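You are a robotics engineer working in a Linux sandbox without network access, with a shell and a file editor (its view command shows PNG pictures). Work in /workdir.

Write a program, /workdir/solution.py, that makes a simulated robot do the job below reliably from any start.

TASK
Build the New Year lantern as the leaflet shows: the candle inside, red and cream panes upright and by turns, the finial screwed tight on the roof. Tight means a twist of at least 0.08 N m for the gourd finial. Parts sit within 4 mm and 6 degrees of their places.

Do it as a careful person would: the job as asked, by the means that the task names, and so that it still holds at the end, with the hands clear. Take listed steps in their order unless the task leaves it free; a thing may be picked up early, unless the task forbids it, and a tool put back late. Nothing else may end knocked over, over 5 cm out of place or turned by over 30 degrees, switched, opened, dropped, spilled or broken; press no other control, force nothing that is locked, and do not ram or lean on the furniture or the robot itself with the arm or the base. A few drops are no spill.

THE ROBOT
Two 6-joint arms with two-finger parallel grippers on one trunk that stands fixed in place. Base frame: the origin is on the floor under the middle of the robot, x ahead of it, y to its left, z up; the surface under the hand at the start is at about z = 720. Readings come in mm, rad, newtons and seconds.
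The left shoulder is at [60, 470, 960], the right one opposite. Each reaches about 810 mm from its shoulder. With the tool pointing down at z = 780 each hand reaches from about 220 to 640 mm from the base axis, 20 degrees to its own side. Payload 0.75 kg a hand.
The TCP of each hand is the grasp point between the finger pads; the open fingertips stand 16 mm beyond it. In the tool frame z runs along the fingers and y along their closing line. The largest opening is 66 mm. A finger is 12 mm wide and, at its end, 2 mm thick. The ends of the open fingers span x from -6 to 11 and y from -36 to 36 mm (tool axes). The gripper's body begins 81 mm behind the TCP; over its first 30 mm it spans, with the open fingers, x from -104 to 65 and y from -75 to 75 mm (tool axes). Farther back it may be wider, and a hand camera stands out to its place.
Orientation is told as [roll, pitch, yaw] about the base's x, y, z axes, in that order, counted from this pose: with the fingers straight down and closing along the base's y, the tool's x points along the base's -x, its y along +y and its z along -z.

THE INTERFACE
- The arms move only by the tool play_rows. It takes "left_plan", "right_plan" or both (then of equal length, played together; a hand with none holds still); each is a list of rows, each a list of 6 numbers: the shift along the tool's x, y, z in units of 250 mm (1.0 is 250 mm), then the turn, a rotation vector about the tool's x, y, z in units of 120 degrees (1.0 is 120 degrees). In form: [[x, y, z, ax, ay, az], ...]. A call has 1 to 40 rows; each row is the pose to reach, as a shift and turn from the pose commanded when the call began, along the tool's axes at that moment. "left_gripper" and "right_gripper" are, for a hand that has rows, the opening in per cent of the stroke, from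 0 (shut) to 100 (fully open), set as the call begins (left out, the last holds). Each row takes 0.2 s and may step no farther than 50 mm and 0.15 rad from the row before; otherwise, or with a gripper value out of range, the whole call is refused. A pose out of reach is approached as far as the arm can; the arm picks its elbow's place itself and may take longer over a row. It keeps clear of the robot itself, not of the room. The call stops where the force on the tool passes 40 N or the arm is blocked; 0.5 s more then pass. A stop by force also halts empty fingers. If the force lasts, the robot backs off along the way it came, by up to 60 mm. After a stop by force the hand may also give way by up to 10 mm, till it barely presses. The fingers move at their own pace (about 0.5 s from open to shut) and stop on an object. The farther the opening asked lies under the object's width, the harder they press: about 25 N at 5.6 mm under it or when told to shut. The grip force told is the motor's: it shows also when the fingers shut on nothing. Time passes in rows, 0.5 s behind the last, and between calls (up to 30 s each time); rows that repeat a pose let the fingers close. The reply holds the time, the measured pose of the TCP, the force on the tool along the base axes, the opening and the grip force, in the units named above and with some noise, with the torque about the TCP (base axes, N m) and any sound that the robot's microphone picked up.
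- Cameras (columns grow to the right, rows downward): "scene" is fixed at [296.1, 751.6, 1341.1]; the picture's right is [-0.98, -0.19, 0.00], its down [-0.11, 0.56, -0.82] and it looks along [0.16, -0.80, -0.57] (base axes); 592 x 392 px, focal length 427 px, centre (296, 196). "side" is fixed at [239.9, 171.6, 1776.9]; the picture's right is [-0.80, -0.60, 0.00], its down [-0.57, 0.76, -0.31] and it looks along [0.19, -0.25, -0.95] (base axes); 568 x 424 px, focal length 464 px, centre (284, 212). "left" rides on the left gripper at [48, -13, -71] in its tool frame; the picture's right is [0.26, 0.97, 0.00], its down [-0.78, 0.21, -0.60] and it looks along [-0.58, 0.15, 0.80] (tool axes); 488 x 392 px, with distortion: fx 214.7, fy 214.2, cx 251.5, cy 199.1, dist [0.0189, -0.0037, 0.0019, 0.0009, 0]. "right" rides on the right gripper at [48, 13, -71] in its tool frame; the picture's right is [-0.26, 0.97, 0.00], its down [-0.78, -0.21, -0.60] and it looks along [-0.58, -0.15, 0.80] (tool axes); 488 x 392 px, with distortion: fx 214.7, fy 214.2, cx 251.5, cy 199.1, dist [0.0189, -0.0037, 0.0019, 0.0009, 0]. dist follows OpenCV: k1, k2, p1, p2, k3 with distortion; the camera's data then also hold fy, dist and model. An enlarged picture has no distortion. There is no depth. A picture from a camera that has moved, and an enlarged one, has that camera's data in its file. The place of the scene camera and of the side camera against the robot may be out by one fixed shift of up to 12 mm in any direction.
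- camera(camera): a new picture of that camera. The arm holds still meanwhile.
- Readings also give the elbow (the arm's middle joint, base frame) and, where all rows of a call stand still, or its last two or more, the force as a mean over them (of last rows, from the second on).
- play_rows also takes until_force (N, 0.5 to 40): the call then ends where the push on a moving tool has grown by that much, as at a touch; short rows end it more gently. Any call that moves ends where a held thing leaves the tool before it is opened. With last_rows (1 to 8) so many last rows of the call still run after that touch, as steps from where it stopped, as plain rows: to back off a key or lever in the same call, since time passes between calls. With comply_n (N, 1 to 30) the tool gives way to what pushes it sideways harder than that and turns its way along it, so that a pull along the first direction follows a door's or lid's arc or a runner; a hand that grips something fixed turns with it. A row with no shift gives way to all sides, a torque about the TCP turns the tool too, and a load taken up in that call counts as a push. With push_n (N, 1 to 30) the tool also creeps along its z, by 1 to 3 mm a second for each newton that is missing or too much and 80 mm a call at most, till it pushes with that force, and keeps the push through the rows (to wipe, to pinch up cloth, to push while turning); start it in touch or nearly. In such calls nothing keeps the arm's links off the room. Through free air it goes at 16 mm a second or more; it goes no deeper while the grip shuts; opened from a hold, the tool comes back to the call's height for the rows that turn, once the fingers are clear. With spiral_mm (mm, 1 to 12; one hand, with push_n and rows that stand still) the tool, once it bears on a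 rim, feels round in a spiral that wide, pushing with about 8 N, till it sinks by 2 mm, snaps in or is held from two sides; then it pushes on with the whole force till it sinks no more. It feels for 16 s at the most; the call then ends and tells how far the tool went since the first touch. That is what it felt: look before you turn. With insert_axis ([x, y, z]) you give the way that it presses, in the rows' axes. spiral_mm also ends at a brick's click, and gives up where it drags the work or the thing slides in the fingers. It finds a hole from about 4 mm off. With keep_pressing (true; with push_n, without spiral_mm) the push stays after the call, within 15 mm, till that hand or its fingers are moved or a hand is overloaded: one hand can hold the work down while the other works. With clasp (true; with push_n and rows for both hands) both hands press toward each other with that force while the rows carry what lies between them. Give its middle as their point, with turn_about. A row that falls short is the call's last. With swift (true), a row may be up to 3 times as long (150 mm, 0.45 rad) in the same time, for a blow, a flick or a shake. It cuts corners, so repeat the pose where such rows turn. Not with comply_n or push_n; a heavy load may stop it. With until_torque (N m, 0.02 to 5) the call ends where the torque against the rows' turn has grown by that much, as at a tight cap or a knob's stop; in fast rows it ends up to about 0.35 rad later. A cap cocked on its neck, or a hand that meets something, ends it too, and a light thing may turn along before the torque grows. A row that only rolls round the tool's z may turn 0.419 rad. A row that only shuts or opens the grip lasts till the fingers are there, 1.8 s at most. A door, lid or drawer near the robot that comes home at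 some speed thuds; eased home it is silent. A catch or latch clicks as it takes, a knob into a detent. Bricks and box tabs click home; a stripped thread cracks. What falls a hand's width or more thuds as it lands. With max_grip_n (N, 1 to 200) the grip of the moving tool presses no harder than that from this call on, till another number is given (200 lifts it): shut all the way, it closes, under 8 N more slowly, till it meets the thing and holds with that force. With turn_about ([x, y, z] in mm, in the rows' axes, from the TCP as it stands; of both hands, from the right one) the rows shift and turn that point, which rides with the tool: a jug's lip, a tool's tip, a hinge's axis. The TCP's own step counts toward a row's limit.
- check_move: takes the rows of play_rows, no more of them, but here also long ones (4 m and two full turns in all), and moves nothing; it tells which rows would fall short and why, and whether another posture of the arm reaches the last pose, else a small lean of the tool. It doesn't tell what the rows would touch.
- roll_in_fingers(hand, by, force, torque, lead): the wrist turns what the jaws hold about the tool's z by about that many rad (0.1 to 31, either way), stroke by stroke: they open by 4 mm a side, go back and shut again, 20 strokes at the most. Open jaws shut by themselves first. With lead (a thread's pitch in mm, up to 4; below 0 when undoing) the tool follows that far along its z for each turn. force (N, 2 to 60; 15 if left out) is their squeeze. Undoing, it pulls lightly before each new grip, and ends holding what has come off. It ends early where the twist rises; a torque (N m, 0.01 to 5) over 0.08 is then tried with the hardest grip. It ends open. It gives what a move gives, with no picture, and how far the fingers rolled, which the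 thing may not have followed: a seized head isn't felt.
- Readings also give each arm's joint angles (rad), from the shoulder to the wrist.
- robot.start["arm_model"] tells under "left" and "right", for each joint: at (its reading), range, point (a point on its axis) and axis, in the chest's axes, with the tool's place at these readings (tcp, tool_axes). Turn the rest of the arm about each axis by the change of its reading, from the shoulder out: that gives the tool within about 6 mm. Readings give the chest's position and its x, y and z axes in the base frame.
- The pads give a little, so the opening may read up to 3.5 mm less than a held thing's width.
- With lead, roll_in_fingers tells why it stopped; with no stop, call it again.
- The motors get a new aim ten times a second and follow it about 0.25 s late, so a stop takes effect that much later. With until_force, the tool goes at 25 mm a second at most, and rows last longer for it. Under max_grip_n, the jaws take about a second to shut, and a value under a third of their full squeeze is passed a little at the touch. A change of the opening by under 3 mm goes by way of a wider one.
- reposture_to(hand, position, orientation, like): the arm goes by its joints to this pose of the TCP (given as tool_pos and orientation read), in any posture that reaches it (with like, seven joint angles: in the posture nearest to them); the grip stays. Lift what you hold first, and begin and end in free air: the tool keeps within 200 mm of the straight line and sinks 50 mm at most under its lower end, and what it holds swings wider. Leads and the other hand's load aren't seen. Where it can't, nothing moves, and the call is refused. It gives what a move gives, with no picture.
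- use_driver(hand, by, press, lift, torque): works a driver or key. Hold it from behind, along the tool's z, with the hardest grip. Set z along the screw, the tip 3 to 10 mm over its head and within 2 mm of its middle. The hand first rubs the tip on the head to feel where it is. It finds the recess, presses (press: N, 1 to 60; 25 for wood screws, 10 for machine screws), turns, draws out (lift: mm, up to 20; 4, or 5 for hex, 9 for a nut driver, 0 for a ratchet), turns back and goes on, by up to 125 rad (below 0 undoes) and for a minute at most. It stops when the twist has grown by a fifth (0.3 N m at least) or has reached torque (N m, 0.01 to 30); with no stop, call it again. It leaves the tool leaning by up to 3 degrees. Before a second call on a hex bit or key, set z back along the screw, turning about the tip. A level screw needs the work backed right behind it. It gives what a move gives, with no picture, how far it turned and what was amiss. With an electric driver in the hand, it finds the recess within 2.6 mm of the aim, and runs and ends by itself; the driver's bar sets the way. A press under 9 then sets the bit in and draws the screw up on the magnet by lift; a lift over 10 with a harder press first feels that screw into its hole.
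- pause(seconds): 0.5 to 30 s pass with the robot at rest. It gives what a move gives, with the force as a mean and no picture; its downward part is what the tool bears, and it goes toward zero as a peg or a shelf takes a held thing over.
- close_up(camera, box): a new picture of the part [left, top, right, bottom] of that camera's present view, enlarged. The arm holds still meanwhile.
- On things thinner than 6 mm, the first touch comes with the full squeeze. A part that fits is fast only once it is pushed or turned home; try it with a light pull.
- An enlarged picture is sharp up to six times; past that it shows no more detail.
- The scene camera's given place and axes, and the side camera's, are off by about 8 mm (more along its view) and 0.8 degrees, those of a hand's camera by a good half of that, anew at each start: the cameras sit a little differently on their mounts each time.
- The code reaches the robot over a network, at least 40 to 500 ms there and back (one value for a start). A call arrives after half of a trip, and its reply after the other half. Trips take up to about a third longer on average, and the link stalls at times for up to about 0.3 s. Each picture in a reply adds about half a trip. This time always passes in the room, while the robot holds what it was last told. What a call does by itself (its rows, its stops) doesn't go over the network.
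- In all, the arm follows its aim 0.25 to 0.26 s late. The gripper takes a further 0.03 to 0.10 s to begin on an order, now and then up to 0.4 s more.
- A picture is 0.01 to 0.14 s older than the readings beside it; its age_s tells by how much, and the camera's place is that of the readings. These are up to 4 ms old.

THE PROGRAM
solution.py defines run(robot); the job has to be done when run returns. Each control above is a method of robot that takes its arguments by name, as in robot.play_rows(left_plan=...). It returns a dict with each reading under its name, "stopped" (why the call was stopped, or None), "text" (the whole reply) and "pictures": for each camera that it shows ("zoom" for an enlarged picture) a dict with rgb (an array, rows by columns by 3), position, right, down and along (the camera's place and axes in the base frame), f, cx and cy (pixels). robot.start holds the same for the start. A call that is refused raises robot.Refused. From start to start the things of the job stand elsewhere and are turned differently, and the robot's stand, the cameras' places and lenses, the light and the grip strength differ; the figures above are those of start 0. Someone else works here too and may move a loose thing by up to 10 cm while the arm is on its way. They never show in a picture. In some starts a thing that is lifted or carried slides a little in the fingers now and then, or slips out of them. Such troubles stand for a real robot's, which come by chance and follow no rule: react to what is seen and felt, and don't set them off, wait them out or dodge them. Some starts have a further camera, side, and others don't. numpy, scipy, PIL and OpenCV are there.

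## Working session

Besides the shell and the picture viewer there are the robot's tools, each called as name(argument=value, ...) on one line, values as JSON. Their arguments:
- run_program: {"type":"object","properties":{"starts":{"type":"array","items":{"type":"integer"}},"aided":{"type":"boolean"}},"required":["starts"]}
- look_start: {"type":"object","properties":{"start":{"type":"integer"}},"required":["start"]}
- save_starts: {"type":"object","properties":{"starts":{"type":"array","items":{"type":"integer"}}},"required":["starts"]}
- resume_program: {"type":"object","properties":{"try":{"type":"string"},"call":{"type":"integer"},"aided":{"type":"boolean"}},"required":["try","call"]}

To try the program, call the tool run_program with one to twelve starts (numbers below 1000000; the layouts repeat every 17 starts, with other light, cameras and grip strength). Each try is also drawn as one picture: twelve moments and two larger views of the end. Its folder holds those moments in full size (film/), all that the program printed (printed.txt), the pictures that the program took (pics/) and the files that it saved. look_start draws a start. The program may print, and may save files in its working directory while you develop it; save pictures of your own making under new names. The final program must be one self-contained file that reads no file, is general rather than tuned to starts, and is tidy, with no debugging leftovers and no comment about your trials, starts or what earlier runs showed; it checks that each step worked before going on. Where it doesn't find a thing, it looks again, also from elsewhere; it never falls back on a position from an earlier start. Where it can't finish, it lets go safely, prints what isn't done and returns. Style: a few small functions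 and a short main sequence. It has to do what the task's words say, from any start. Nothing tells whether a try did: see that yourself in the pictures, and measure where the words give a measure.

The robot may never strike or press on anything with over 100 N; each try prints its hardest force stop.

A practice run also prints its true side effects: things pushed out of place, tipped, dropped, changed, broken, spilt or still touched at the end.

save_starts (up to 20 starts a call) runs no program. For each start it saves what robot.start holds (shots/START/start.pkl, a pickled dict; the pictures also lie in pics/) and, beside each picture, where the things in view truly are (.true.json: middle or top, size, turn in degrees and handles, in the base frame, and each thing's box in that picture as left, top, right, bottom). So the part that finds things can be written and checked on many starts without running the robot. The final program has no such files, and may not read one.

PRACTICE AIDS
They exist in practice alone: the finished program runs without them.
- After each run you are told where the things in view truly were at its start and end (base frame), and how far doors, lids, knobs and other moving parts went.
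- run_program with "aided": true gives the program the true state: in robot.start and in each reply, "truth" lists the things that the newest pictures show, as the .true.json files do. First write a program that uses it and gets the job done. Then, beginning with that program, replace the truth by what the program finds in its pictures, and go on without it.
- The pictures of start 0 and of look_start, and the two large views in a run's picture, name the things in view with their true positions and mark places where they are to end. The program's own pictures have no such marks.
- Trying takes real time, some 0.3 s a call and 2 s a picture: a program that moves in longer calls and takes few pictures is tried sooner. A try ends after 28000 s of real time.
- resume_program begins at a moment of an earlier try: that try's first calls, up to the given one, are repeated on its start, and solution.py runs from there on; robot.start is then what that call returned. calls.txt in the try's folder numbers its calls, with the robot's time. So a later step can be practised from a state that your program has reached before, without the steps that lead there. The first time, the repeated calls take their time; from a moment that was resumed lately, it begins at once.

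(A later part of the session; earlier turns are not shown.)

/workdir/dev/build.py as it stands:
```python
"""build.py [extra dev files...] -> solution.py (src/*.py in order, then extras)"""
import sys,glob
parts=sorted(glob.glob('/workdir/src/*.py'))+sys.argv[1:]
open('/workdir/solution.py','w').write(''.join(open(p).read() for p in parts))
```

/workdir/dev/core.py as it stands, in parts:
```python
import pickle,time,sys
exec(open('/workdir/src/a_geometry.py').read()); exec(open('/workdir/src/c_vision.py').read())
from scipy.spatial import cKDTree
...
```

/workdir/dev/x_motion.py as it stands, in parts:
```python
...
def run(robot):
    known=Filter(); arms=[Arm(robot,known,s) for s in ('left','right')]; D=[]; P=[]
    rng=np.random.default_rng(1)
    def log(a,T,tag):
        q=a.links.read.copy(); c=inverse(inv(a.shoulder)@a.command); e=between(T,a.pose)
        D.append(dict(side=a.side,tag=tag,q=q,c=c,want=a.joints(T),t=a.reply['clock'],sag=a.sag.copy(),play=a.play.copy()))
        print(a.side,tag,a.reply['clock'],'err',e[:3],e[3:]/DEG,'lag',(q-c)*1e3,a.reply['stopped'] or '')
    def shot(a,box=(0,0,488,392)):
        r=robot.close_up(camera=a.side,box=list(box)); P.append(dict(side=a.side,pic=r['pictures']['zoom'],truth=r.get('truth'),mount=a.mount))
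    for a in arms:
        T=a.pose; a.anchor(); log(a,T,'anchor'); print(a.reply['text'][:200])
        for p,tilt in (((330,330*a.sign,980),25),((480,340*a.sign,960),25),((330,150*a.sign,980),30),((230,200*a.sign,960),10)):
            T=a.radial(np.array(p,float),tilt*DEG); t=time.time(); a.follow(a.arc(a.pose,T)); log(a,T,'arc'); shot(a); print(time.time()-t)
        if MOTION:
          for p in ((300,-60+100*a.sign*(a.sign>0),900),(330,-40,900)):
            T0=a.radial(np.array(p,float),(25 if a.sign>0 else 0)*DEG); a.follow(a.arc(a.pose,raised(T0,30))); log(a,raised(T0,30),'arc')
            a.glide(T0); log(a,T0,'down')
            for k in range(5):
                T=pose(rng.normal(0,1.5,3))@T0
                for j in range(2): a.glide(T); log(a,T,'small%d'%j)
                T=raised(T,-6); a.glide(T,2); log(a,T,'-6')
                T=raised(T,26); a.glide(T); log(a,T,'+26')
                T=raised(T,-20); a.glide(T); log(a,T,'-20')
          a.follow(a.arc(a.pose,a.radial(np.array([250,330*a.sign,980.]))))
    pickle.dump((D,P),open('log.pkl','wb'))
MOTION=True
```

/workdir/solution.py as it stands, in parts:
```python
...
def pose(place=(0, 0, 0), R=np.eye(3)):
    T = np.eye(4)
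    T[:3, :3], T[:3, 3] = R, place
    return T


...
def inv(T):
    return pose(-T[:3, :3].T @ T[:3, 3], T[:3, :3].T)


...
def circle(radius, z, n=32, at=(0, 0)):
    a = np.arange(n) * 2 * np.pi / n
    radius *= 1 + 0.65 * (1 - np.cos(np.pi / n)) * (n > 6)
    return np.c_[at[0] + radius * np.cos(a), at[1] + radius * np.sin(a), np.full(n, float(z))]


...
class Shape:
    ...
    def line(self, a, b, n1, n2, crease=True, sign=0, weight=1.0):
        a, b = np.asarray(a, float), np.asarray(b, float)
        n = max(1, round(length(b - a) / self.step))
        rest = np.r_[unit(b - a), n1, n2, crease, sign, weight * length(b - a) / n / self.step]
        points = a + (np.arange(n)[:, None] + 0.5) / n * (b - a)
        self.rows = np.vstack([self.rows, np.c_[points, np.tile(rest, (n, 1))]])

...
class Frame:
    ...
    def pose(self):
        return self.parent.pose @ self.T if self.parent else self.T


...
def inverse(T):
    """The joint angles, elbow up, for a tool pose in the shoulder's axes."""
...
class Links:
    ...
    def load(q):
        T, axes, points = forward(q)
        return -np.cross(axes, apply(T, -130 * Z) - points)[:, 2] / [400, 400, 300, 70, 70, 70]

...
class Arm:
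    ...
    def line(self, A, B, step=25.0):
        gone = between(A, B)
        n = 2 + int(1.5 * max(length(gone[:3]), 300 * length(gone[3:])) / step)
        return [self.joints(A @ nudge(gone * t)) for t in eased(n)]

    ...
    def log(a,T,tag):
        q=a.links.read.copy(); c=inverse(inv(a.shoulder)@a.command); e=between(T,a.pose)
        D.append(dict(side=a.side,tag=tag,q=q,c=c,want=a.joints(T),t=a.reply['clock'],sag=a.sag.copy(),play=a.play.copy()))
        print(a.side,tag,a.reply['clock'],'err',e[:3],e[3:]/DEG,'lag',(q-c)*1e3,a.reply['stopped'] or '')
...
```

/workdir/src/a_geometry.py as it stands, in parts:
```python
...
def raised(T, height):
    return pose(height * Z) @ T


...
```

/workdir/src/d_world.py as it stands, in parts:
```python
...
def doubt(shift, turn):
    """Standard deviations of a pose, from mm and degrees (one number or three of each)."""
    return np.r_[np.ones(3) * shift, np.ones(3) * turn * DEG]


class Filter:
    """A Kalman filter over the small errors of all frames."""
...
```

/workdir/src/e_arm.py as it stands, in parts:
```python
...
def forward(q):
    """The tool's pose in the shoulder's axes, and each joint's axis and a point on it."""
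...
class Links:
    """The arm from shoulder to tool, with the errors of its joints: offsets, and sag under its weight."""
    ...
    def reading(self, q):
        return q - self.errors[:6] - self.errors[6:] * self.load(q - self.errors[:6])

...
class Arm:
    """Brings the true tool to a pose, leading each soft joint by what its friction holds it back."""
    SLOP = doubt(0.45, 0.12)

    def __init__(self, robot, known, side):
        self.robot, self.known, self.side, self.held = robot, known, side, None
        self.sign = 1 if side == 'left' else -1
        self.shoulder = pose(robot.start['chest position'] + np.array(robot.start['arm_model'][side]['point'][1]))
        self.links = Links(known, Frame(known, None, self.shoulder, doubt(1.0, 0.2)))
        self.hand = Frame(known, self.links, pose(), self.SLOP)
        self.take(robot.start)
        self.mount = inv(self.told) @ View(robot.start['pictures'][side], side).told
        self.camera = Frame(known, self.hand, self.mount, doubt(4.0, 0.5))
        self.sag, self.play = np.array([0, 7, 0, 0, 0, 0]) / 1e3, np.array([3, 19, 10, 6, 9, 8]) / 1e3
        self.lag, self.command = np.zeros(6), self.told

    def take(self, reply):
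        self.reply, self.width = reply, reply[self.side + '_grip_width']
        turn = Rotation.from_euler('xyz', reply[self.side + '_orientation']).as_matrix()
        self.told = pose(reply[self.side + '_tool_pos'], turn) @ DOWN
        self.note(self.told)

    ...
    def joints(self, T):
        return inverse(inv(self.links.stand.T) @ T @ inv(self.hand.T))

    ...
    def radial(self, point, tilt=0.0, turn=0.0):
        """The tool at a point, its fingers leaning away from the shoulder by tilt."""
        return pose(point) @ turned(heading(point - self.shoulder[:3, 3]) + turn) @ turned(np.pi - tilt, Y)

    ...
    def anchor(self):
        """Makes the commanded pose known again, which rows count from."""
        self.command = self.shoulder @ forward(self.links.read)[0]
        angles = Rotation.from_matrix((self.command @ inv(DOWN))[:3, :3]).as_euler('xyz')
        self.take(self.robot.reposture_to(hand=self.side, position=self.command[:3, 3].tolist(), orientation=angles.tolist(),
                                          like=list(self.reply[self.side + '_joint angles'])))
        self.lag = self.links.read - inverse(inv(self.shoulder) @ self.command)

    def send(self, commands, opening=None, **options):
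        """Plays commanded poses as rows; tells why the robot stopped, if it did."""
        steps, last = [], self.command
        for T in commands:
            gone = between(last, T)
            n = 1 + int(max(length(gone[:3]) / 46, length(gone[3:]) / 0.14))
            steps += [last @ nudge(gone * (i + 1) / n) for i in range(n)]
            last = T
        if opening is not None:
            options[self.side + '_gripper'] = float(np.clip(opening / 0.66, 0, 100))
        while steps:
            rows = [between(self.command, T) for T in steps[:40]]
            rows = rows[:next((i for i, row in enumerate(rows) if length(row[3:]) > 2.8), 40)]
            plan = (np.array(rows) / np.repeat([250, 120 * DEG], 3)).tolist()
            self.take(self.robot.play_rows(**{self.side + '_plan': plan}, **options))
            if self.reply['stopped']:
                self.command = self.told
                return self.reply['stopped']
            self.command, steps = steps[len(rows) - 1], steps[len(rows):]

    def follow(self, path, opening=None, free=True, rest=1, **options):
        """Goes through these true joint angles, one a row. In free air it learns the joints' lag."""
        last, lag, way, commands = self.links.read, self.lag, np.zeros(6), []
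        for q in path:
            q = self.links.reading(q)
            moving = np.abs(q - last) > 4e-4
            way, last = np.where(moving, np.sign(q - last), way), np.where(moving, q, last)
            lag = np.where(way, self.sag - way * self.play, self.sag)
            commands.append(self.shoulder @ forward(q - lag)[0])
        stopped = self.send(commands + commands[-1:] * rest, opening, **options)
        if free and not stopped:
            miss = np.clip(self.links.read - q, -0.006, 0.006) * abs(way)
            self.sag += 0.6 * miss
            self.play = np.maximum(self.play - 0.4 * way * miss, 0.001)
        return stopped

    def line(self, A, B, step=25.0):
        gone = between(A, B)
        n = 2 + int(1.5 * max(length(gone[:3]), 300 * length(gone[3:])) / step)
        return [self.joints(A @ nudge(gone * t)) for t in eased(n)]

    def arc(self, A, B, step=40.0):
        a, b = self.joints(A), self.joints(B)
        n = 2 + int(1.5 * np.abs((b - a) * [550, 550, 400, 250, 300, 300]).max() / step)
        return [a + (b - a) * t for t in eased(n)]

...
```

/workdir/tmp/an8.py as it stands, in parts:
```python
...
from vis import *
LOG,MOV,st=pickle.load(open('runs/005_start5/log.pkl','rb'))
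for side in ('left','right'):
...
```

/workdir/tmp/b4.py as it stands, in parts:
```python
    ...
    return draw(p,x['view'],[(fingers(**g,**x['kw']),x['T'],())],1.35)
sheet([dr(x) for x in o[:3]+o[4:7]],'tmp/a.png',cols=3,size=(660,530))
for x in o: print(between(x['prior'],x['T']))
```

```bash
cd /workdir && sed -n '/^def run/,$p' runs/005_start5/solution.py | cut -c1-220; cat > tmp/a10.py <<'E'
import sys; sys.path.insert(0,'dev')
import pickle
exec(''.join(open(f'src/{f}.py').read() for f in ('a_geometry','b_parts','c_vision','d_world','e_arm')))
np.set_printoptions(precision=1,suppress=True,linewidth=220)
LOG,MOV,st=pickle.load(open('runs/005_start5/log.pkl','rb'))
side='right'; S=pose([60,-470,960])
M=[m for m in MOV if m['side']==side and m['tag']=='small']
Q=np.array([inverse(inv(S)@pose(m['p'],m['R'])) for m in M]); C=np.array([inverse(inv(S)@pose(m['cp'],m['cR'])) for m in M])
im=np.full((900,1500,3),255,np.uint8)
for j in range(6):
    c=(C[:,j]-C[:,j].mean())*1e3; q=(Q[:,j]-C[:,j].mean())*1e3; s=200/max(np.abs(c).max(),np.abs(q).max(),10); o=np.array([250+500*(j%3),225+450*(j//3)])
    P=(o+np.c_[c,-q]*s).astype(int)
    cv2.line(im,tuple(o-[200,-200]),tuple(o+[200,-200]),(200,200,200)); cv2.polylines(im,[P],False,(200,0,0))
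    for p in P: cv2.circle(im,tuple(p),2,(0,0,255),-1)
    cv2.putText(im,f'j{j} +-{200/s:.0f} mrad',tuple(o-[200,200]),0,.6,0)
cv2.imwrite('tmp/a.png',im)
E
python3 tmp/a10.py
```

```text
def run(robot):
    L=Arm(robot,'left'); R=Arm(robot,'right')
    T={t['name']:t for t in robot.start['truth']}
    B=np.array(T['lantern base']['centre'])+[0,0,6]
    for A,O,sg in [(L,R,1),(R,L,-1)]:
        p=[280,-sg*330,1030]; O.go(p,O.radial(p))
        u=(B-A.sh)*[1,1,0]; u/=np.linalg.norm(u); v=np.cross([0,0,1],u)
        for a,b,z,tilt,turn in [(-70,0,900,15,0),(-70,0,900,15,0),(-60,30,860,15,0),(-60,-30,860,15,0),(-60,0,860,0,0),(-60,0,860,0,60),(-60,0,860,0,-60),(-60,0,860,0,120*sg),(-90,0,860,0,0),(-60,0,820,30,0),(-110,0,790,
            p=B+a*u+b*v; p[2]=z
            A.go(p,A.radial(p,tilt,turn),tag='pose'); A.show('go')
            zoom_at(robot,A.side,handcam(robot,A),B,260,'base')
        p=B-40*u; p[2]=880
        A.go(p,A.radial(p,15))
        for d in [u,v,np.array([0,0,1.])]:
            for k in [1.5]*6+[-1.5]*12+[1.5]*6:
                A.go(A.cp+d*k,tag='small')
        A.go(A.cp+[0,0,60])
    dump(robot)
```

View /workdir/tmp/a.png

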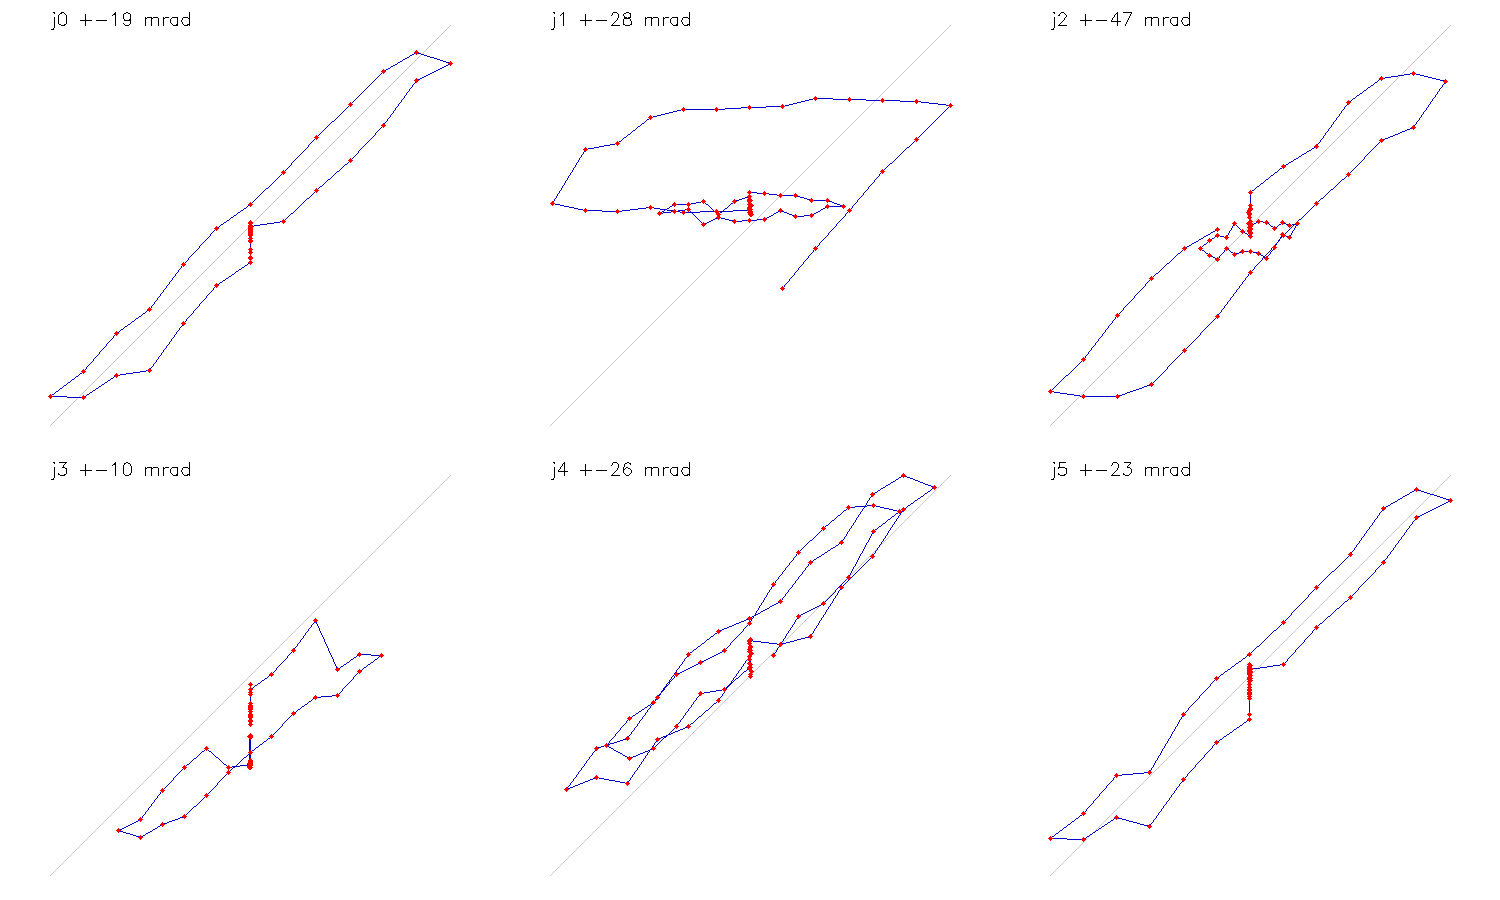

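```bash
cd /workdir && head -5 runs/007_start0/calls.txt | cut -c1-300; cat > tmp/a11.py <<'E'
import pickle
exec(''.join(open(f'src/{f}.py').read() for f in ('a_geometry','b_parts','c_vision','d_world','e_arm')))
np.set_printoptions(precision=1,suppress=True,linewidth=220)
D,P=pickle.load(open('runs/007_start0/log.pkl','rb'))
for j in (1,2,4):
    A=[];y=[]
    for a,b in zip(D,D[1:]):
        d=b['q'][j]-a['q'][j]
        if a['side']==b['side'] and abs(d)>.008:
            L=Links.load(b['q'])[j]; w=np.sign(d); A.append([1,L,-w,-w*L,b['tag']=='arc' and w]); y.append((b['q'][j]-b['c'][j])*1e3)
    A=np.array(A,float); x=np.linalg.lstsq(A,y,rcond=None)[0]; print(j,len(y),x,np.std(A@x-y),'load range',A[:,1].min().round(2),A[:,1].max().round(2))
    for cols in ([1,2],[1,3],[1,2,3]):
        x=np.linalg.lstsq(A[:,cols],y,rcond=None)[0]; print('   ',cols,x,np.std(A[:,cols]@x-y).round(2))
E
python3 tmp/a11.py
```

```text
1 0.8 s reposture_to
2 5.7 s play_rows
3 5.8 s close_up
4 9.0 s play_rows
5 9.1 s close_up
1 70 [-5.1 24.4  3.9 13.1  0. ] 2.188754469372791 load range 0.62 1.31
    [1, 2] [19.7 18.9] 3.28
    [1, 3] [20.2 16.3] 2.26
    [1, 2, 3] [20.2  1.  15.4] 2.26
2 79 [-24.1  31.3   7.   -0.6  -0.9] 3.350716455231273 load range 0.94 1.06
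    [1, 2] [6.8 6.7] 3.46
    [1, 3] [6.8 6.8] 3.48
    [1, 2, 3] [ 6.9  8.7 -2. ] 3.46
4 88 [-0.2  3.8  3.5 -0.3 -0.2] 3.680906635081335 load range -0.01 0.49
    [1, 2] [3.3 3.4] 3.68
    [1, 3] [3.1 8.1] 4.39
    [1, 2, 3] [ 3.3  3.5 -0.2] 3.68
```

```bash
cd /workdir && python3 - <<'E'
s=open('src/e_arm.py').read()
a=s.index("    def follow("); b=s.index("    def line(self")
s=s[:a]+'''    def follow(self, path, opening=None, free=True, **options):
        """Goes through these true joint angles, one a row. In free air it learns the joints' lag.

        A joint is led while it moves and let go at the end, or it would creep on.
        """
        last, way, commands = self.links.read, np.zeros(6), []
        for q in path:
            q, load = self.links.reading(q), Links.load(q)
            moving = np.abs(q - last) > 5e-4
            way, last = np.where(moving, np.sign(q - last), way), np.where(moving, q, last)
            rest = q - self.sag * load
            commands.append(rest + way * self.play * np.where(self.HEAVY, load, 1))
        commands += [commands[-1], rest] if free else []
        stopped = self.send([self.shoulder @ forward(q)[0] for q in commands], opening, **options)
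        if free and not stopped:
            miss = 0.6 * np.clip(self.links.read - q, -0.005, 0.005) * abs(way) * self.HEAVY
            self.sag += 0.5 * miss
            self.play = np.maximum(self.play - 0.5 * way * miss, 0.001)
        return stopped

'''+s[b:]
s=s.replace("np.array([0, 7, 0, 0, 0, 0]) / 1e3, np.array([3, 19, 10, 6, 9, 8]) / 1e3","np.array([0, 20.2, 6.8, 3.3, 3.3, 0]) / 1e3, np.array([2.5, 16, 7, 3, 3.5, 3]) / 1e3")
s=s.replace("        self.lag, self.command = np.zeros(6), self.told\n","        self.command = self.told\n")
s=s.replace("        self.lag = self.links.read - inverse(inv(self.shoulder) @ self.command)\n","")
s=s.replace("    SLOP = doubt(0.45, 0.12)\n","    SLOP = doubt(0.45, 0.12)\n    HEAVY = np.array([0, 1, 1, 0, 0, 0])\n")
s=s.replace("self.command = self.shoulder @ forward(self.links.read)[0]","self.command = self.shoulder @ forward(self.links.read - self.sag * Links.load(self.links.read))[0]")
open('src/e_arm.py','w').write(s)
s=open('dev/x_motion.py').read()
s=s.replace("'lag',(q-c)*1e3,","'miss',(q-a.joints(T))*1e3,")
s=s.replace("print(a.reply['text'][:200])","").replace("for k in range(5)","for k in range(3)").replace("for p in ((300,-60+100*a.sign*(a.sign>0),900),(330,-40,900)):","for p in ((310,-60,900),):")
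s=s.replace("T=raised(T,-6);","robot.pause(seconds=1.0); a.take(robot.pause(seconds=0.5)); log(a,T,'wait')\n                T=raised(T,-6);")
s=s.replace("    pickle.dump","    print('real',T00,time.time())\n    pickle.dump").replace("def run(robot):\n","def run(robot):\n    T00=time.time()\n")
open('dev/x_motion.py','w').write(s)
E
python3 dev/build.py dev/x_motion.py
```

```text
(no output)
```

run_program(starts=[4,7,13], aided=true)

```text
start 4: the program ran to its end; ended at 137 s after 66 calls; force stops 2, the hardest at 40 N; side effects: none; picture: runs/008_start4/film.png
truly, at the start (base frame, mm): lantern base middle [535.0, 50.0, 739.0], turned -90.0 degrees; lantern post middle [450.0, 465.0, 798.0], turned -90.0 degrees; lantern post middle [450.0, 425.0, 798.0], turned -90.0 degrees; lantern post middle [450.0, 385.0, 798.0], turned -90.0 degrees; lantern post middle [450.0, 345.0, 798.0], turned -90.0 degrees; lantern post middle [450.0, 305.0, 798.0], turned -90.0 degrees; lantern post middle [450.0, 265.0, 798.0], turned -90.0 degrees; lantern crown middle [710.0, 403.0, 739.0], turned -161.0 degrees; battery candle middle [520.0, 270.0, 761.0], turned -90.0 degrees; red lantern pane middle [442.0, -183.0, 787.0], turned -90.0 degrees; cream lantern pane middle [442.0, -347.0, 787.0], turned -90.0 degrees; red lantern pane middle [442.0, -265.0, 787.0], turned -90.0 degrees; cream lantern pane middle [495.0, -183.0, 787.0], turned -90.0 degrees; red lantern pane middle [495.0, -347.0, 787.0], turned -90.0 degrees; cream lantern pane middle [495.0, -265.0, 787.0], turned -90.0 degrees; lantern roof middle [642.0, -327.0, 765.0], turned 16.0 degrees
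truly, at the end (base frame, mm): lantern base middle [535.0, 50.0, 739.0], turned -90.0 degrees; lantern post middle [450.0, 465.0, 798.0], turned -90.0 degrees; lantern post middle [450.0, 425.0, 798.0], turned -90.0 degrees; lantern post middle [450.0, 385.0, 798.0], turned -90.0 degrees; lantern post middle [450.0, 345.0, 798.0], turned -90.0 degrees; lantern post middle [450.0, 305.0, 798.0], turned -90.0 degrees; lantern post middle [450.0, 265.0, 798.0], turned -90.0 degrees; lantern crown middle [710.0, 403.0, 739.0], turned -161.0 degrees; battery candle middle [520.0, 270.0, 761.0], turned -90.0 degrees; red lantern pane middle [442.0, -183.0, 787.0], turned -90.0 degrees; cream lantern pane middle [442.0, -347.0, 787.0], turned -90.0 degrees; red lantern pane middle [442.0, -265.0, 787.0], turned -90.0 degrees; cream lantern pane middle [495.0, -183.0, 787.0], turned -90.0 degrees; red lantern pane middle [495.0, -347.0, 787.0], turned -90.0 degrees; cream lantern pane middle [495.0, -265.0, 787.0], turned -90.0 degrees; lantern roof middle [642.0, -327.0, 765.0], turned 16.0 degrees
2  1.3 ] 
9.81725549697876
right arc 80.9 err [-0.64  1.04 -1.36] [ 0.01 -0.21 -0.21] miss [ 3.08 -3.49  0.18 -2.31 -0.36  0.77] 
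7.029705762863159
right arc 84.9 err [ 0.53 -0.23  1.31] [0.02 0.09 0.03] miss [-0.53  3.02  1.   -0.06 -2.42  0.11] 
8.236957311630249
right arc 87.6 err [0.73 0.57 0.68] [ 0.19  0.09 -0.2 ] miss [ 4.39 -0.    2.68 -4.85 -1.14  3.35] 
4.468311786651611
right arc 92.0 err [0.95 1.18 0.5 ] [-0.11  0.   -0.12] miss [ 1.62 -2.88  6.46  2.06 -3.58 -0.93] 
right down 94.2 err [ 0.18 -1.05  1.2 ] [-0.11  0.23  0.11] miss [-3.01  3.41 -1.53  2.1   2.12 -1.73] 
right small0 95.7 err [-0.07  1.15 -0.88] [ 0.   -0.11  0.11] miss [ 2.39 -2.06  0.39 -0.01 -0.33  4.34] 
right small1 97.2 err [ 0.06  0.01 -0.68] [-0.23 -0.    0.23] miss [-1.64 -0.95 -0.78  4.21  1.73  0.99] 
right wait 100.1 err [ 0.09 -0.12 -0.88] [-0.23 -0.    0.23] miss [-1.92 -1.28 -0.93  4.21  2.2   0.71] 
right -6 102.8 err [ 1.38  0.84 -0.88] [-0.11  0.06 -0.  ] miss [ 0.92 -4.92  5.24  2.12  0.69  0.17] 
right +26 105.0 err [-0.22 -0.05 -0.58] [-0.   -0.11 -0.  ] miss [-0.11 -1.17 -0.07  0.   -0.77 -0.16] 
right -20 107.1 err [-1.08 -0.12  0.72] [ 0.    0.11 -0.  ] miss [-0.24  5.72 -7.13 -0.    3.41 -0.29] 
right small0 108.6 err [-0.    0.46  1.68] [ 0.    0.17 -0.06] miss [ 0.97  3.89 -0.67  0.01 -0.22 -0.09] 
right small1 110.0 err [-0.62  0.02  0.18] [ 0.11 -0.11 -0.12] miss [ 0.88  0.94 -0.96 -2.11 -1.98 -0.49] 
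right wait 112.9 err [-0.71  0.08  0.08] [ 0.11 -0.17 -0.12] miss [ 0.99  0.45 -0.48 -2.12 -2.96 -0.38] 
right -6 115.2 err [0.13 0.5  1.18] [-0.11  0.17  0.05] miss [ 0.2   2.91 -0.78  2.13  0.86  0.43] 
right +26 117.5 err [-1.19 -0.33 -1.32] [-0.   -0.29 -0.06] miss [-0.7  -0.59 -3.59  0.   -0.82 -1.75] 
right -20 119.6 err [0.43 0.79 0.38] [ 0.11  0.17 -0.18] miss [ 2.48  1.   -0.36 -2.11  2.36  0.1 ] 
right small0 121.3 err [-0.2   1.29 -0.44] [-0.11  0.   -0.12] miss [ 1.85  0.17 -1.83  2.11  1.66 -0.87] 
right small1 122.8 err [ 0.86 -0.06  1.16] [0.06 0.11 0.11] miss [ 0.3  -0.21  4.45 -1.05 -2.23  2.58] 
right wait 125.6 err [ 0.63 -0.04  0.76] [0.06 0.   0.11] miss [ 0.34 -1.25  4.79 -1.06 -3.54  2.62] 
right -6 127.7 err [-0.05 -0.2  -1.44] [ 0.11 -0.   -0.  ] miss [ 0.41 -1.49 -2.56 -2.12  4.04  1.05] 
right +26 129.7 err [ 0.09  0.41 -1.34] [-0.06 -0.11  0.11] miss [ 0.44 -2.93  0.24  1.03  0.69  2.12] 
right -20 131.8 err [0.79 0.22 0.06] [0.11 0.11 0.11] miss [ 1.29 -1.23  2.29 -2.1   0.94  3.9 ] 
real 1798026965.9482262 1798027185.470487

start 7: the program ran to its end; ended at 134 s after 66 calls; force stops 0; side effects: none; picture: runs/008_start7/film.png
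truly, at the start (base frame, mm): lantern base middle [339.0, 9.0, 739.0], turned -38.0 degrees; lantern post middle [450.0, 415.0, 798.0], turned -90.0 degrees; lantern post middle [450.0, 375.0, 798.0], turned -90.0 degrees; lantern post middle [450.0, 335.0, 798.0], turned -90.0 degrees; lantern post middle [450.0, 295.0, 798.0], turned -90.0 degrees; lantern post middle [450.0, 255.0, 798.0], turned -90.0 degrees; lantern post middle [450.0, 215.0, 798.0], turned -90.0 degrees; lantern crown middle [664.0, 374.0, 741.0], turned 82.0 degrees; battery candle middle [520.0, 220.0, 761.0], turned -90.0 degrees; red lantern pane middle [442.0, -233.0, 787.0], turned -90.0 degrees; cream lantern pane middle [442.0, -397.0, 787.0], turned -90.0 degrees; red lantern pane middle [442.0, -315.0, 787.0], turned -90.0 degrees; cream lantern pane middle [495.0, -233.0, 787.0], turned -90.0 degrees; red lantern pane middle [495.0, -397.0, 787.0], turned -90.0 degrees; cream lantern pane middle [495.0, -315.0, 787.0], turned -90.0 degrees; lantern roof middle [638.0, -346.0, 765.0], turned 154.0 degrees
truly, at the end (base frame, mm): lantern base middle [339.0, 9.0, 739.0], turned -38.0 degrees; lantern post middle [450.0, 415.0, 798.0], turned -90.0 degrees; lantern post middle [450.0, 375.0, 798.0], turned -90.0 degrees; lantern post middle [450.0, 335.0, 798.0], turned -90.0 degrees; lantern post middle [450.0, 295.0, 798.0], turned -90.0 degrees; lantern post middle [450.0, 255.0, 798.0], turned -90.0 degrees; lantern post middle [450.0, 215.0, 798.0], turned -90.0 degrees; lantern crown middle [664.0, 374.0, 741.0], turned 82.0 degrees; battery candle middle [520.0, 220.0, 761.0], turned -90.0 degrees; red lantern pane middle [442.0, -233.0, 787.0], turned -90.0 degrees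; cream lantern pane middle [442.0, -397.0, 787.0], turned -90.0 degrees; red lantern pane middle [442.0, -315.0, 787.0], turned -90.0 degrees; cream lantern pane middle [495.0, -233.0, 787.0], turned -90.0 degrees; red lantern pane middle [495.0, -397.0, 787.0], turned -90.0 degrees; cream lantern pane middle [495.0, -315.0, 787.0], turned -90.0 degrees; lantern roof middle [638.0, -346.0, 765.0], turned 154.0 degrees
772964478
right arc 75.8 err [-0.25  0.09 -1.21] [ 0.27 -0.27 -0.03] miss [ 2.91 -4.45  2.81 -8.83 -2.99  8.54] 
6.580100774765015
right arc 79.9 err [-0.33 -0.19  0.54] [-0.09 -0.08  0.05] miss [-1.56  1.52 -0.15  3.75 -2.76 -3.5 ] 
10.211965799331665
right arc 82.7 err [-0.15 -1.44 -1.09] [ 0.21 -0.31  0.21] miss [-2.49 -4.75  1.58 -3.78 -2.29  3.23] 
5.535992860794067
right arc 87.2 err [-0.47 -0.77  0.2 ] [ 0.11  0.11 -0.16] miss [-0.76  3.2  -4.59 -2.06  3.38 -3.12] 
right down 89.6 err [-0.55  0.45  0.8 ] [ 0.    0.11 -0.11] miss [ 0.94  4.04 -4.02 -0.    1.97 -0.9 ] 
right small0 91.1 err [ 0.58 -0.66  2.02] [ 0.    0.29 -0.11] miss [-1.37  3.63  0.97 -0.02  0.4  -3.2 ] 
right small1 92.7 err [-0.16  0.61 -1.08] [-0.   -0.17 -0.11] miss [ 1.28 -2.65  0.68  0.   -1.03 -0.56] 
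right wait 95.7 err [-0.13  0.48 -0.58] [-0.   -0.17 -0.11] miss [ 0.99 -2.21  1.7   0.01 -2.49 -0.85] 
right -6 98.0 err [ 0.93  0.3  -0.38] [-0.06 -0.    0.12] miss [ 0.2  -3.53  4.64  1.06 -1.11  2.02] 
right +26 100.2 err [-0.6  -0.29 -0.78] [ 0.   -0.23  0.01] miss [-0.61 -1.42 -0.33  0.   -2.25 -0.44] 
right -20 102.3 err [-0.16  0.03 -0.68] [-0.    0.    0.01] miss [ 0.07 -0.2  -2.05 -0.    2.25  0.23] 
right small0 103.9 err [-0.28  0.4   0.08] [ 0.11 -0.11  0.01] miss [ 1.67 -0.31  0.8  -2.12 -2.48  2.51] 
right small1 105.5 err [ 0.08  0.41 -1.32] [-0.    0.11  0.01] miss [ 0.86 -0.42 -3.95  0.01  6.36  1.02] 
right wait 108.5 err [-0.05  0.38 -1.52] [-0.    0.11  0.01] miss [ 0.79 -0.18 -5.05  0.01  7.23  0.95] 
right -6 111.1 err [ 0.69 -0.31  1.28] [ 0.    0.4  -0.11] miss [-0.65  3.82 -1.96 -0.01  5.13 -2.48] 
right +26 113.5 err [ 0.39  0.34 -0.02] [-0.    0.29  0.01] miss [ 0.71  2.07 -3.51  0.01  6.44  0.87] 
right -20 115.6 err [-0.26 -1.49 -0.72] [-0.   -0.11 -0.11] miss [-3.11 -1.28 -0.38  0.01 -0.34 -4.94] 
right small0 117.2 err [0.74 0.13 0.76] [ 0.    0.29 -0.11] miss [ 0.28  1.73 -0.23 -0.02  3.51 -1.55] 
right small1 118.9 err [-0.24 -0.32 -0.04] [ 0.   -0.    0.12] miss [-0.67  0.77 -1.44 -0.    0.67  1.5 ] 
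right wait 121.9 err [-0.11 -0.87 -0.44] [0.17 0.   0.12] miss [-0.56 -0.11 -1.35 -3.16  1.46  2.6 ] 
right -6 124.3 err [-0.21  0.12 -0.84] [ 0.11  0.11 -0.16] miss [ 1.09  1.03 -4.71 -2.12  5.67 -1.05] 
right +26 126.5 err [ 0.71 -0.67  0.56] [0.11 0.23 0.01] miss [-0.57  0.83  0.57 -2.08  2.6   0.14] 
right -20 128.4 err [ 0.77 -0.   -0.64] [ 0.    0.11 -0.11] miss [-0.01 -1.94  1.04 -0.01  2.9  -1.84] 
real 1798026966.4394517 1798027178.155972

start 13: the program ran to its end; ended at 136 s after 66 calls; force stops 0; side effects: none; picture: runs/008_start13/film.png
truly, at the start (base frame, mm): lantern base middle [535.0, 0.0, 739.0], turned -90.0 degrees; lantern post middle [450.0, 415.0, 798.0], turned -90.0 degrees; lantern post middle [450.0, 375.0, 798.0], turned -90.0 degrees; lantern post middle [450.0, 335.0, 798.0], turned -90.0 degrees; lantern post middle [450.0, 295.0, 798.0], turned -90.0 degrees; lantern post middle [450.0, 255.0, 798.0], turned -90.0 degrees; lantern post middle [450.0, 215.0, 798.0], turned -90.0 degrees; lantern crown middle [605.0, 345.0, 742.0], turned -90.0 degrees; battery candle middle [520.0, 220.0, 761.0], turned -90.0 degrees; red lantern pane middle [442.0, -233.0, 787.0], turned -90.0 degrees; cream lantern pane middle [442.0, -397.0, 787.0], turned -90.0 degrees; red lantern pane middle [442.0, -315.0, 787.0], turned -90.0 degrees; cream lantern pane middle [495.0, -233.0, 787.0], turned -90.0 degrees; red lantern pane middle [495.0, -397.0, 787.0], turned -90.0 degrees; cream lantern pane middle [495.0, -315.0, 787.0], turned -90.0 degrees; lantern roof middle [641.0, -328.0, 765.0], turned -172.0 degrees
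truly, at the end (base frame, mm): lantern base middle [535.0, 0.0, 739.0], turned -90.0 degrees; lantern post middle [450.0, 415.0, 798.0], turned -90.0 degrees; lantern post middle [450.0, 375.0, 798.0], turned -90.0 degrees; lantern post middle [450.0, 335.0, 798.0], turned -90.0 degrees; lantern post middle [450.0, 295.0, 798.0], turned -90.0 degrees; lantern post middle [450.0, 255.0, 798.0], turned -90.0 degrees; lantern post middle [450.0, 215.0, 798.0], turned -90.0 degrees; lantern crown middle [605.0, 345.0, 742.0], turned -90.0 degrees; battery candle middle [520.0, 220.0, 761.0], turned -90.0 degrees; red lantern pane middle [442.0, -233.0, 787.0], turned -90.0 degrees; cream lantern pane middle [442.0, -397.0, 787.0], turned -90.0 degrees; red lantern pane middle [442.0, -315.0, 787.0], turned -90.0 degrees; cream lantern pane middle [495.0, -233.0, 787.0], turned -90.0 degrees; red lantern pane middle [495.0, -397.0, 787.0], turned -90.0 degrees; cream lantern pane middle [495.0, -315.0, 787.0], turned -90.0 degrees; lantern roof middle [641.0, -328.0, 765.0], turned -172.0 degrees
2.98  0.08  0.22] 
8.275481224060059
right arc 78.1 err [-1.53  0.9  -1.38] [-0.01  0.02 -0.27] miss [ 2.41  0.22 -7.23 -1.17  7.34 -1.73] 
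7.617254734039307
right arc 82.3 err [1.09 0.15 0.06] [-0.18 -0.02  0.18] miss [-1.54 -2.28  4.9   6.38 -3.02 -3.2 ] 
10.247994422912598
right arc 85.1 err [-0.23 -0.97 -0.47] [ 0.13 -0.2   0.09] miss [-1.83 -2.23  0.92 -2.28 -2.15  0.9 ] 
4.93924617767334
right arc 89.7 err [ 1.03 -0.04  0.  ] [-0.17  0.11 -0.11] miss [-1.34 -2.18  3.6   3.08  0.6  -4.05] 
right down 92.1 err [-1.32 -0.25 -0.6 ] [-0.   -0.11 -0.11] miss [-0.52  2.41 -6.17  0.01  1.76 -2.5 ] 
right small0 93.8 err [ 0.55 -0.52  1.02] [ 0.11  0.17 -0.11] miss [-0.25  1.29  1.4  -2.12  0.3  -1.57] 
right small1 95.4 err [0.18 0.41 0.12] [-0.    0.23  0.  ] miss [ 0.85  2.2  -3.28  0.    5.08  0.86] 
right wait 98.5 err [0.65 0.59 0.32] [-0.    0.23  0.  ] miss [ 1.23  0.87 -0.34  0.    3.47  1.25] 
right -6 100.9 err [ 1.16  0.28 -0.68] [-0.11  0.11  0.  ] miss [-0.25 -3.28  3.17  2.12  2.12 -0.93] 
right +26 103.1 err [-0.32 -0.22  0.32] [ 0. -0.  0.] miss [-0.47  1.4  -1.22  0.   -0.18 -0.45] 
right -20 105.2 err [ 1.64  0.1  -0.28] [ 0.    0.29 -0.06] miss [ 0.22 -2.43  3.12 -0.01  4.31 -0.76] 
right small0 106.8 err [-0.18 -0.6   0.08] [-0.11 -0.11  0.  ] miss [-2.08 -0.64  1.35  2.11 -2.71 -2.75] 
right small1 108.3 err [ 1.25 -1.12  0.98] [0.11 0.4  0.  ] miss [-1.51  1.59  0.78 -2.11  4.63 -0.82] 
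right wait 111.4 err [ 1.   -0.97  0.48] [0.11 0.29 0.  ] miss [-1.18  0.54  0.77 -2.11  3.69 -0.49] 
right -6 113.9 err [-0.78 -0.82 -0.12] [ 0.   -0.11  0.  ] miss [-1.7   1.11 -2.33 -0.   -0.79 -1.68] 
right +26 116.0 err [ 0.58 -0.12 -0.32] [-0.    0.11  0.  ] miss [-0.26 -0.91  0.39  0.    2.52 -0.24] 
right -20 118.2 err [-0.83  0.27  0.88] [0. 0. 0.] miss [ 0.55  3.73 -3.22 -0.   -0.52  0.57] 
right small0 119.8 err [ 0.44 -0.16 -0.74] [-0.  0.  0.] miss [-0.33 -2.3   1.28  0.    1.01 -0.31] 
right small1 121.5 err [-0.98  0.01  0.06] [ 0.   -0.23  0.  ] miss [ 0.02  0.67 -0.9   0.01 -3.76  0.04] 
right wait 124.5 err [-0.53 -0.03  0.16] [ 0.   -0.23  0.  ] miss [-0.06 -0.71  1.76  0.01 -5.06 -0.04] 
right -6 127.0 err [-0.67 -0.06 -1.14] [ 0.   -0.23  0.  ] miss [-0.13 -1.75 -1.05  0.01 -1.2  -0.11] 
right +26 129.1 err [ 0.73 -0.45  0.16] [-0.   -0.    0.12] miss [-0.94 -2.36  4.47 -0.   -2.11  1.08] 
right -20 131.2 err [-0.14 -0.15 -0.14] [-0.   -0.   -0.11] miss [-0.31  0.31 -1.01  0.    0.7  -2.3 ] 
real 1798026969.457973 1798027184.8265834
```

```bash
cd /workdir; grep real runs/008*/printed.txt; grep -v '^[0-9]' runs/008_start7/printed.txt | cut -c1-130
```

```text
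runs/008_start13/printed.txt:real 1798026969.457973 1798027184.8265834
runs/008_start4/printed.txt:real 1798026965.9482262 1798027185.470487
runs/008_start7/printed.txt:real 1798026966.4394517 1798027178.155972
left anchor 0.9 err [-0.1  0.5 -0.3] [-0.06  0.    0.  ] miss [ 0.58 -0.61 -0.08  0.62  1.47  0.63] 
left arc 5.6 err [ 0.04 -0.4   0.31] [ 0.15  0.08 -0.05] miss [ 0.56  1.45 -0.46 -3.96  0.35  2.43] 
left arc 9.4 err [-0.84 -1.08 -1.26] [-0.01 -0.21  0.21] miss [-3.19 -2.81 -0.68  2.37 -0.17 -0.91] 
left arc 13.5 err [1.16 1.35 0.37] [-0.13  0.09  0.07] miss [ 2.79 -0.79  3.56  1.47 -1.18  2.48] 
left arc 16.1 err [-1.74 -0.09  0.71] [ 0.24  0.03 -0.25] miss [ 2.64  6.77 -5.53 -5.49 -0.7   1.07] 
left arc 21.0 err [-1.01  0.6  -0.19] [-0.13  0.02 -0.04] miss [ 0.26  2.73 -6.85  2.85  4.46 -2.28] 
left down 23.4 err [ 0.27 -0.06 -0.79] [-0.02  0.02 -0.04] miss [-0.25 -2.53  2.25  0.62  0.62 -1.4 ] 
left small0 24.9 err [-0.43 -0.89 -1.57] [-0.09 -0.1   0.06] miss [-2.37 -3.68  1.32  3.44  0.69 -3.44] 
left small1 26.5 err [-0.7  -0.19  0.99] [0.2  0.13 0.06] miss [ 1.02  5.6  -8.45 -5.37  5.21  5.66] 
left wait 29.5 err [-0.66  0.08  0.85] [0.2  0.13 0.06] miss [ 1.55  5.15 -8.02 -5.67  5.23  6.35] 
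left -6 31.9 err [ 0.1   0.41 -0.82] [0.03 0.02 0.06] miss [ 1.01 -2.16  1.24 -1.29  1.26  2.89] 
left +26 34.0 err [ 1.24 -0.46  0.41] [0.03 0.31 0.06] miss [-0.71  0.49  0.7  -0.24  4.14  0.58] 
left -20 36.0 err [-0.79 -0.65 -1.29] [ 0.05  0.08 -0.15] miss [-0.98 -0.43 -4.92 -0.54  6.68 -3.09] 
left small0 37.5 err [1.58 1.03 0.77] [-0.26  0.19  0.06] miss [ 0.25 -0.47  4.67  6.07 -0.85 -2.89] 
left small1 39.1 err [1.7 0.8 0.5] [-0.25  0.31 -0.04] miss [-0.14 -0.4   3.24  6.04  2.52 -5.03] 
left wait 42.1 err [1.11 0.4  0.11] [-0.25  0.19 -0.04] miss [-0.93 -0.88  2.57  6.51  1.67 -6.07] 
left -6 44.5 err [-0.99 -0.23 -0.12] [ 0.09 -0.1  -0.04] miss [ 0.21  1.38 -3.81 -2.44  0.76  1.16] 
left +26 46.6 err [ 0.98  0.05 -0.05] [-0.04  0.13 -0.09] miss [-0.21 -1.56  3.29  1.12  0.61 -2.57] 
left -20 48.6 err [ 1.09  0.21 -1.2 ] [-0.09  0.02  0.06] miss [-0.18 -5.7   7.68  2.18 -1.65 -0.6 ] 
left small0 50.1 err [ 0.9  -0.66  0.85] [0.14 0.19 0.06] miss [-0.33  1.52  0.37 -3.25  1.44  3.  ] 
left small1 51.7 err [ 0.82 -0.26  0.33] [-0.04  0.19  0.17] miss [-0.79  0.44  0.51  1.37  2.38  1.23] 
left wait 54.7 err [ 0.08 -0.16 -0.09] [-0.04  0.08  0.17] miss [-0.59  0.27 -1.05  1.25  2.11  1.49] 
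left -6 57.0 err [ 0.56 -0.15  2.  ] [ 0.03 -0.04  0.06] miss [-0.11  3.29  1.61 -0.64 -5.57  1.42] 
left +26 59.4 err [0.51 0.28 0.81] [-0.1   0.19  0.17] miss [-0.1   2.39 -1.83  2.23  2.77  1.36] 
left -20 61.4 err [-1.84 -0.94 -1.41] [ 0.21 -0.1  -0.04] miss [-0.42  0.49 -7.56 -4.76  5.4   2.14] 
right anchor 67.7 err [ 0.1 -0.2  0.1] [ 0.11  0.06 -0.  ] miss [ 0.19  0.77 -0.77 -0.81  2.09  0.33] 
right arc 72.0 err [-0.06 -0.99  0.25] [0.01 0.08 0.03] miss [-4.29  1.58 -0.92  2.23  0.67 -4.99] 
right arc 75.8 err [-0.25  0.09 -1.21] [ 0.27 -0.27 -0.03] miss [ 2.91 -4.45  2.81 -8.83 -2.99  8.54] 
right arc 79.9 err [-0.33 -0.19  0.54] [-0.09 -0.08  0.05] miss [-1.56  1.52 -0.15  3.75 -2.76 -3.5 ] 
right arc 82.7 err [-0.15 -1.44 -1.09] [ 0.21 -0.31  0.21] miss [-2.49 -4.75  1.58 -3.78 -2.29  3.23] 
right arc 87.2 err [-0.47 -0.77  0.2 ] [ 0.11  0.11 -0.16] miss [-0.76  3.2  -4.59 -2.06  3.38 -3.12] 
right down 89.6 err [-0.55  0.45  0.8 ] [ 0.    0.11 -0.11] miss [ 0.94  4.04 -4.02 -0.    1.97 -0.9 ] 
right small0 91.1 err [ 0.58 -0.66  2.02] [ 0.    0.29 -0.11] miss [-1.37  3.63  0.97 -0.02  0.4  -3.2 ] 
right small1 92.7 err [-0.16  0.61 -1.08] [-0.   -0.17 -0.11] miss [ 1.28 -2.65  0.68  0.   -1.03 -0.56] 
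right wait 95.7 err [-0.13  0.48 -0.58] [-0.   -0.17 -0.11] miss [ 0.99 -2.21  1.7   0.01 -2.49 -0.85] 
right -6 98.0 err [ 0.93  0.3  -0.38] [-0.06 -0.    0.12] miss [ 0.2  -3.53  4.64  1.06 -1.11  2.02] 
right +26 100.2 err [-0.6  -0.29 -0.78] [ 0.   -0.23  0.01] miss [-0.61 -1.42 -0.33  0.   -2.25 -0.44] 
right -20 102.3 err [-0.16  0.03 -0.68] [-0.    0.    0.01] miss [ 0.07 -0.2  -2.05 -0.    2.25  0.23] 
right small0 103.9 err [-0.28  0.4   0.08] [ 0.11 -0.11  0.01] miss [ 1.67 -0.31  0.8  -2.12 -2.48  2.51] 
right small1 105.5 err [ 0.08  0.41 -1.32] [-0.    0.11  0.01] miss [ 0.86 -0.42 -3.95  0.01  6.36  1.02] 
right wait 108.5 err [-0.05  0.38 -1.52] [-0.    0.11  0.01] miss [ 0.79 -0.18 -5.05  0.01  7.23  0.95] 
right -6 111.1 err [ 0.69 -0.31  1.28] [ 0.    0.4  -0.11] miss [-0.65  3.82 -1.96 -0.01  5.13 -2.48] 
right +26 113.5 err [ 0.39  0.34 -0.02] [-0.    0.29  0.01] miss [ 0.71  2.07 -3.51  0.01  6.44  0.87] 
right -20 115.6 err [-0.26 -1.49 -0.72] [-0.   -0.11 -0.11] miss [-3.11 -1.28 -0.38  0.01 -0.34 -4.94] 
right small0 117.2 err [0.74 0.13 0.76] [ 0.    0.29 -0.11] miss [ 0.28  1.73 -0.23 -0.02  3.51 -1.55] 
right small1 118.9 err [-0.24 -0.32 -0.04] [ 0.   -0.    0.12] miss [-0.67  0.77 -1.44 -0.    0.67  1.5 ] 
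right wait 121.9 err [-0.11 -0.87 -0.44] [0.17 0.   0.12] miss [-0.56 -0.11 -1.35 -3.16  1.46  2.6 ] 
right -6 124.3 err [-0.21  0.12 -0.84] [ 0.11  0.11 -0.16] miss [ 1.09  1.03 -4.71 -2.12  5.67 -1.05] 
right +26 126.5 err [ 0.71 -0.67  0.56] [0.11 0.23 0.01] miss [-0.57  0.83  0.57 -2.08  2.6   0.14] 
right -20 128.4 err [ 0.77 -0.   -0.64] [ 0.    0.11 -0.11] miss [-0.01 -1.94  1.04 -0.01  2.9  -1.84] 
real 1798026966.4394517 1798027178.155972
```

```bash
cd /workdir && grep -n -i -B1 -A1 'force\|stop' runs/008_start4/printed.txt | cut -c1-260 | head -20; cat runs/008_start4/pics/002_zoom.json | head -c 500; cat > dev/x_rows.py <<'E'

import pickle,time
np.set_printoptions(precision=2,suppress=True,linewidth=200)
def run(robot):
    known=Filter(); a=Arm(robot,known,'right'); f=open('out.txt','w')
    a.anchor(); T=a.radial(np.array([350,-470,900.]),0); a.follow(a.arc(a.pose,T)); a.take(robot.pause(seconds=6))
    q0=a.links.read.copy(); j0=np.array(a.reply['right_joint angles'])[[0,1,3,4,5,6]]
    def row(r,tag,n=1):
        a.take(robot.play_rows(right_plan=[list(map(float,r))]*n))
        print(tag,a.reply['clock'],(a.links.read-q0)*1e3,(np.array(a.reply['right_joint angles'])[[0,1,3,4,5,6]]-j0)*1e3,a.reply['right_ft_force'],file=f)
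    for i in range(8): row([0]*6,'zero')
    for i in range(20): row([0,0,0,0,0,.0004],'roll .84')
    for i in range(4): row([0]*6,'zero')
    for i in range(20): row([0,0,0,0,0,-.0004],'roll -.84')
    for i in range(16): row([0,.0014,0,0,0,0],'y .35')
    for i in range(4): row([0]*6,'zero')
    for i in range(6): row([0,0,0,0,0,.01*(-1)**i],'roll 21')
    for i in range(6): row([0,.04*(-1)**i,0,0,0,0],'y 10')
E
python3 dev/build.py dev/x_rows.py
```

```text
9-5.139030933380127
10:left arc 19.2 err [ 25.67  26.66 -28.74] [-1.2   2.42 -5.48] miss [  48.24 -111.69  123.33    0.45   31.16  -51.74] stopped in row 15 (left hand): the force on the tool passed its limit at 40 N (the readings are from after the stop) (hand on the other arm);
11:left down 21.9 err [-12.92  28.5  -36.45] [-0.97 -2.81 -7.79] miss [ 49.96 -76.23  12.48  -4.21  15.62 -88.39] stopped in row 11 (left hand): the force on the tool passed its limit at 40 N (the readings are from after the stop) (hand on the other arm); the 
12-left small0 24.8 err [-18.81  27.26 -25.77] [-1.22 -3.64 -6.43] miss [ 44.99 -42.53 -15.42   4.29  -4.9  -75.01] cat: runs/008_start4/pics/002_zoom.json: No such file or directory
```

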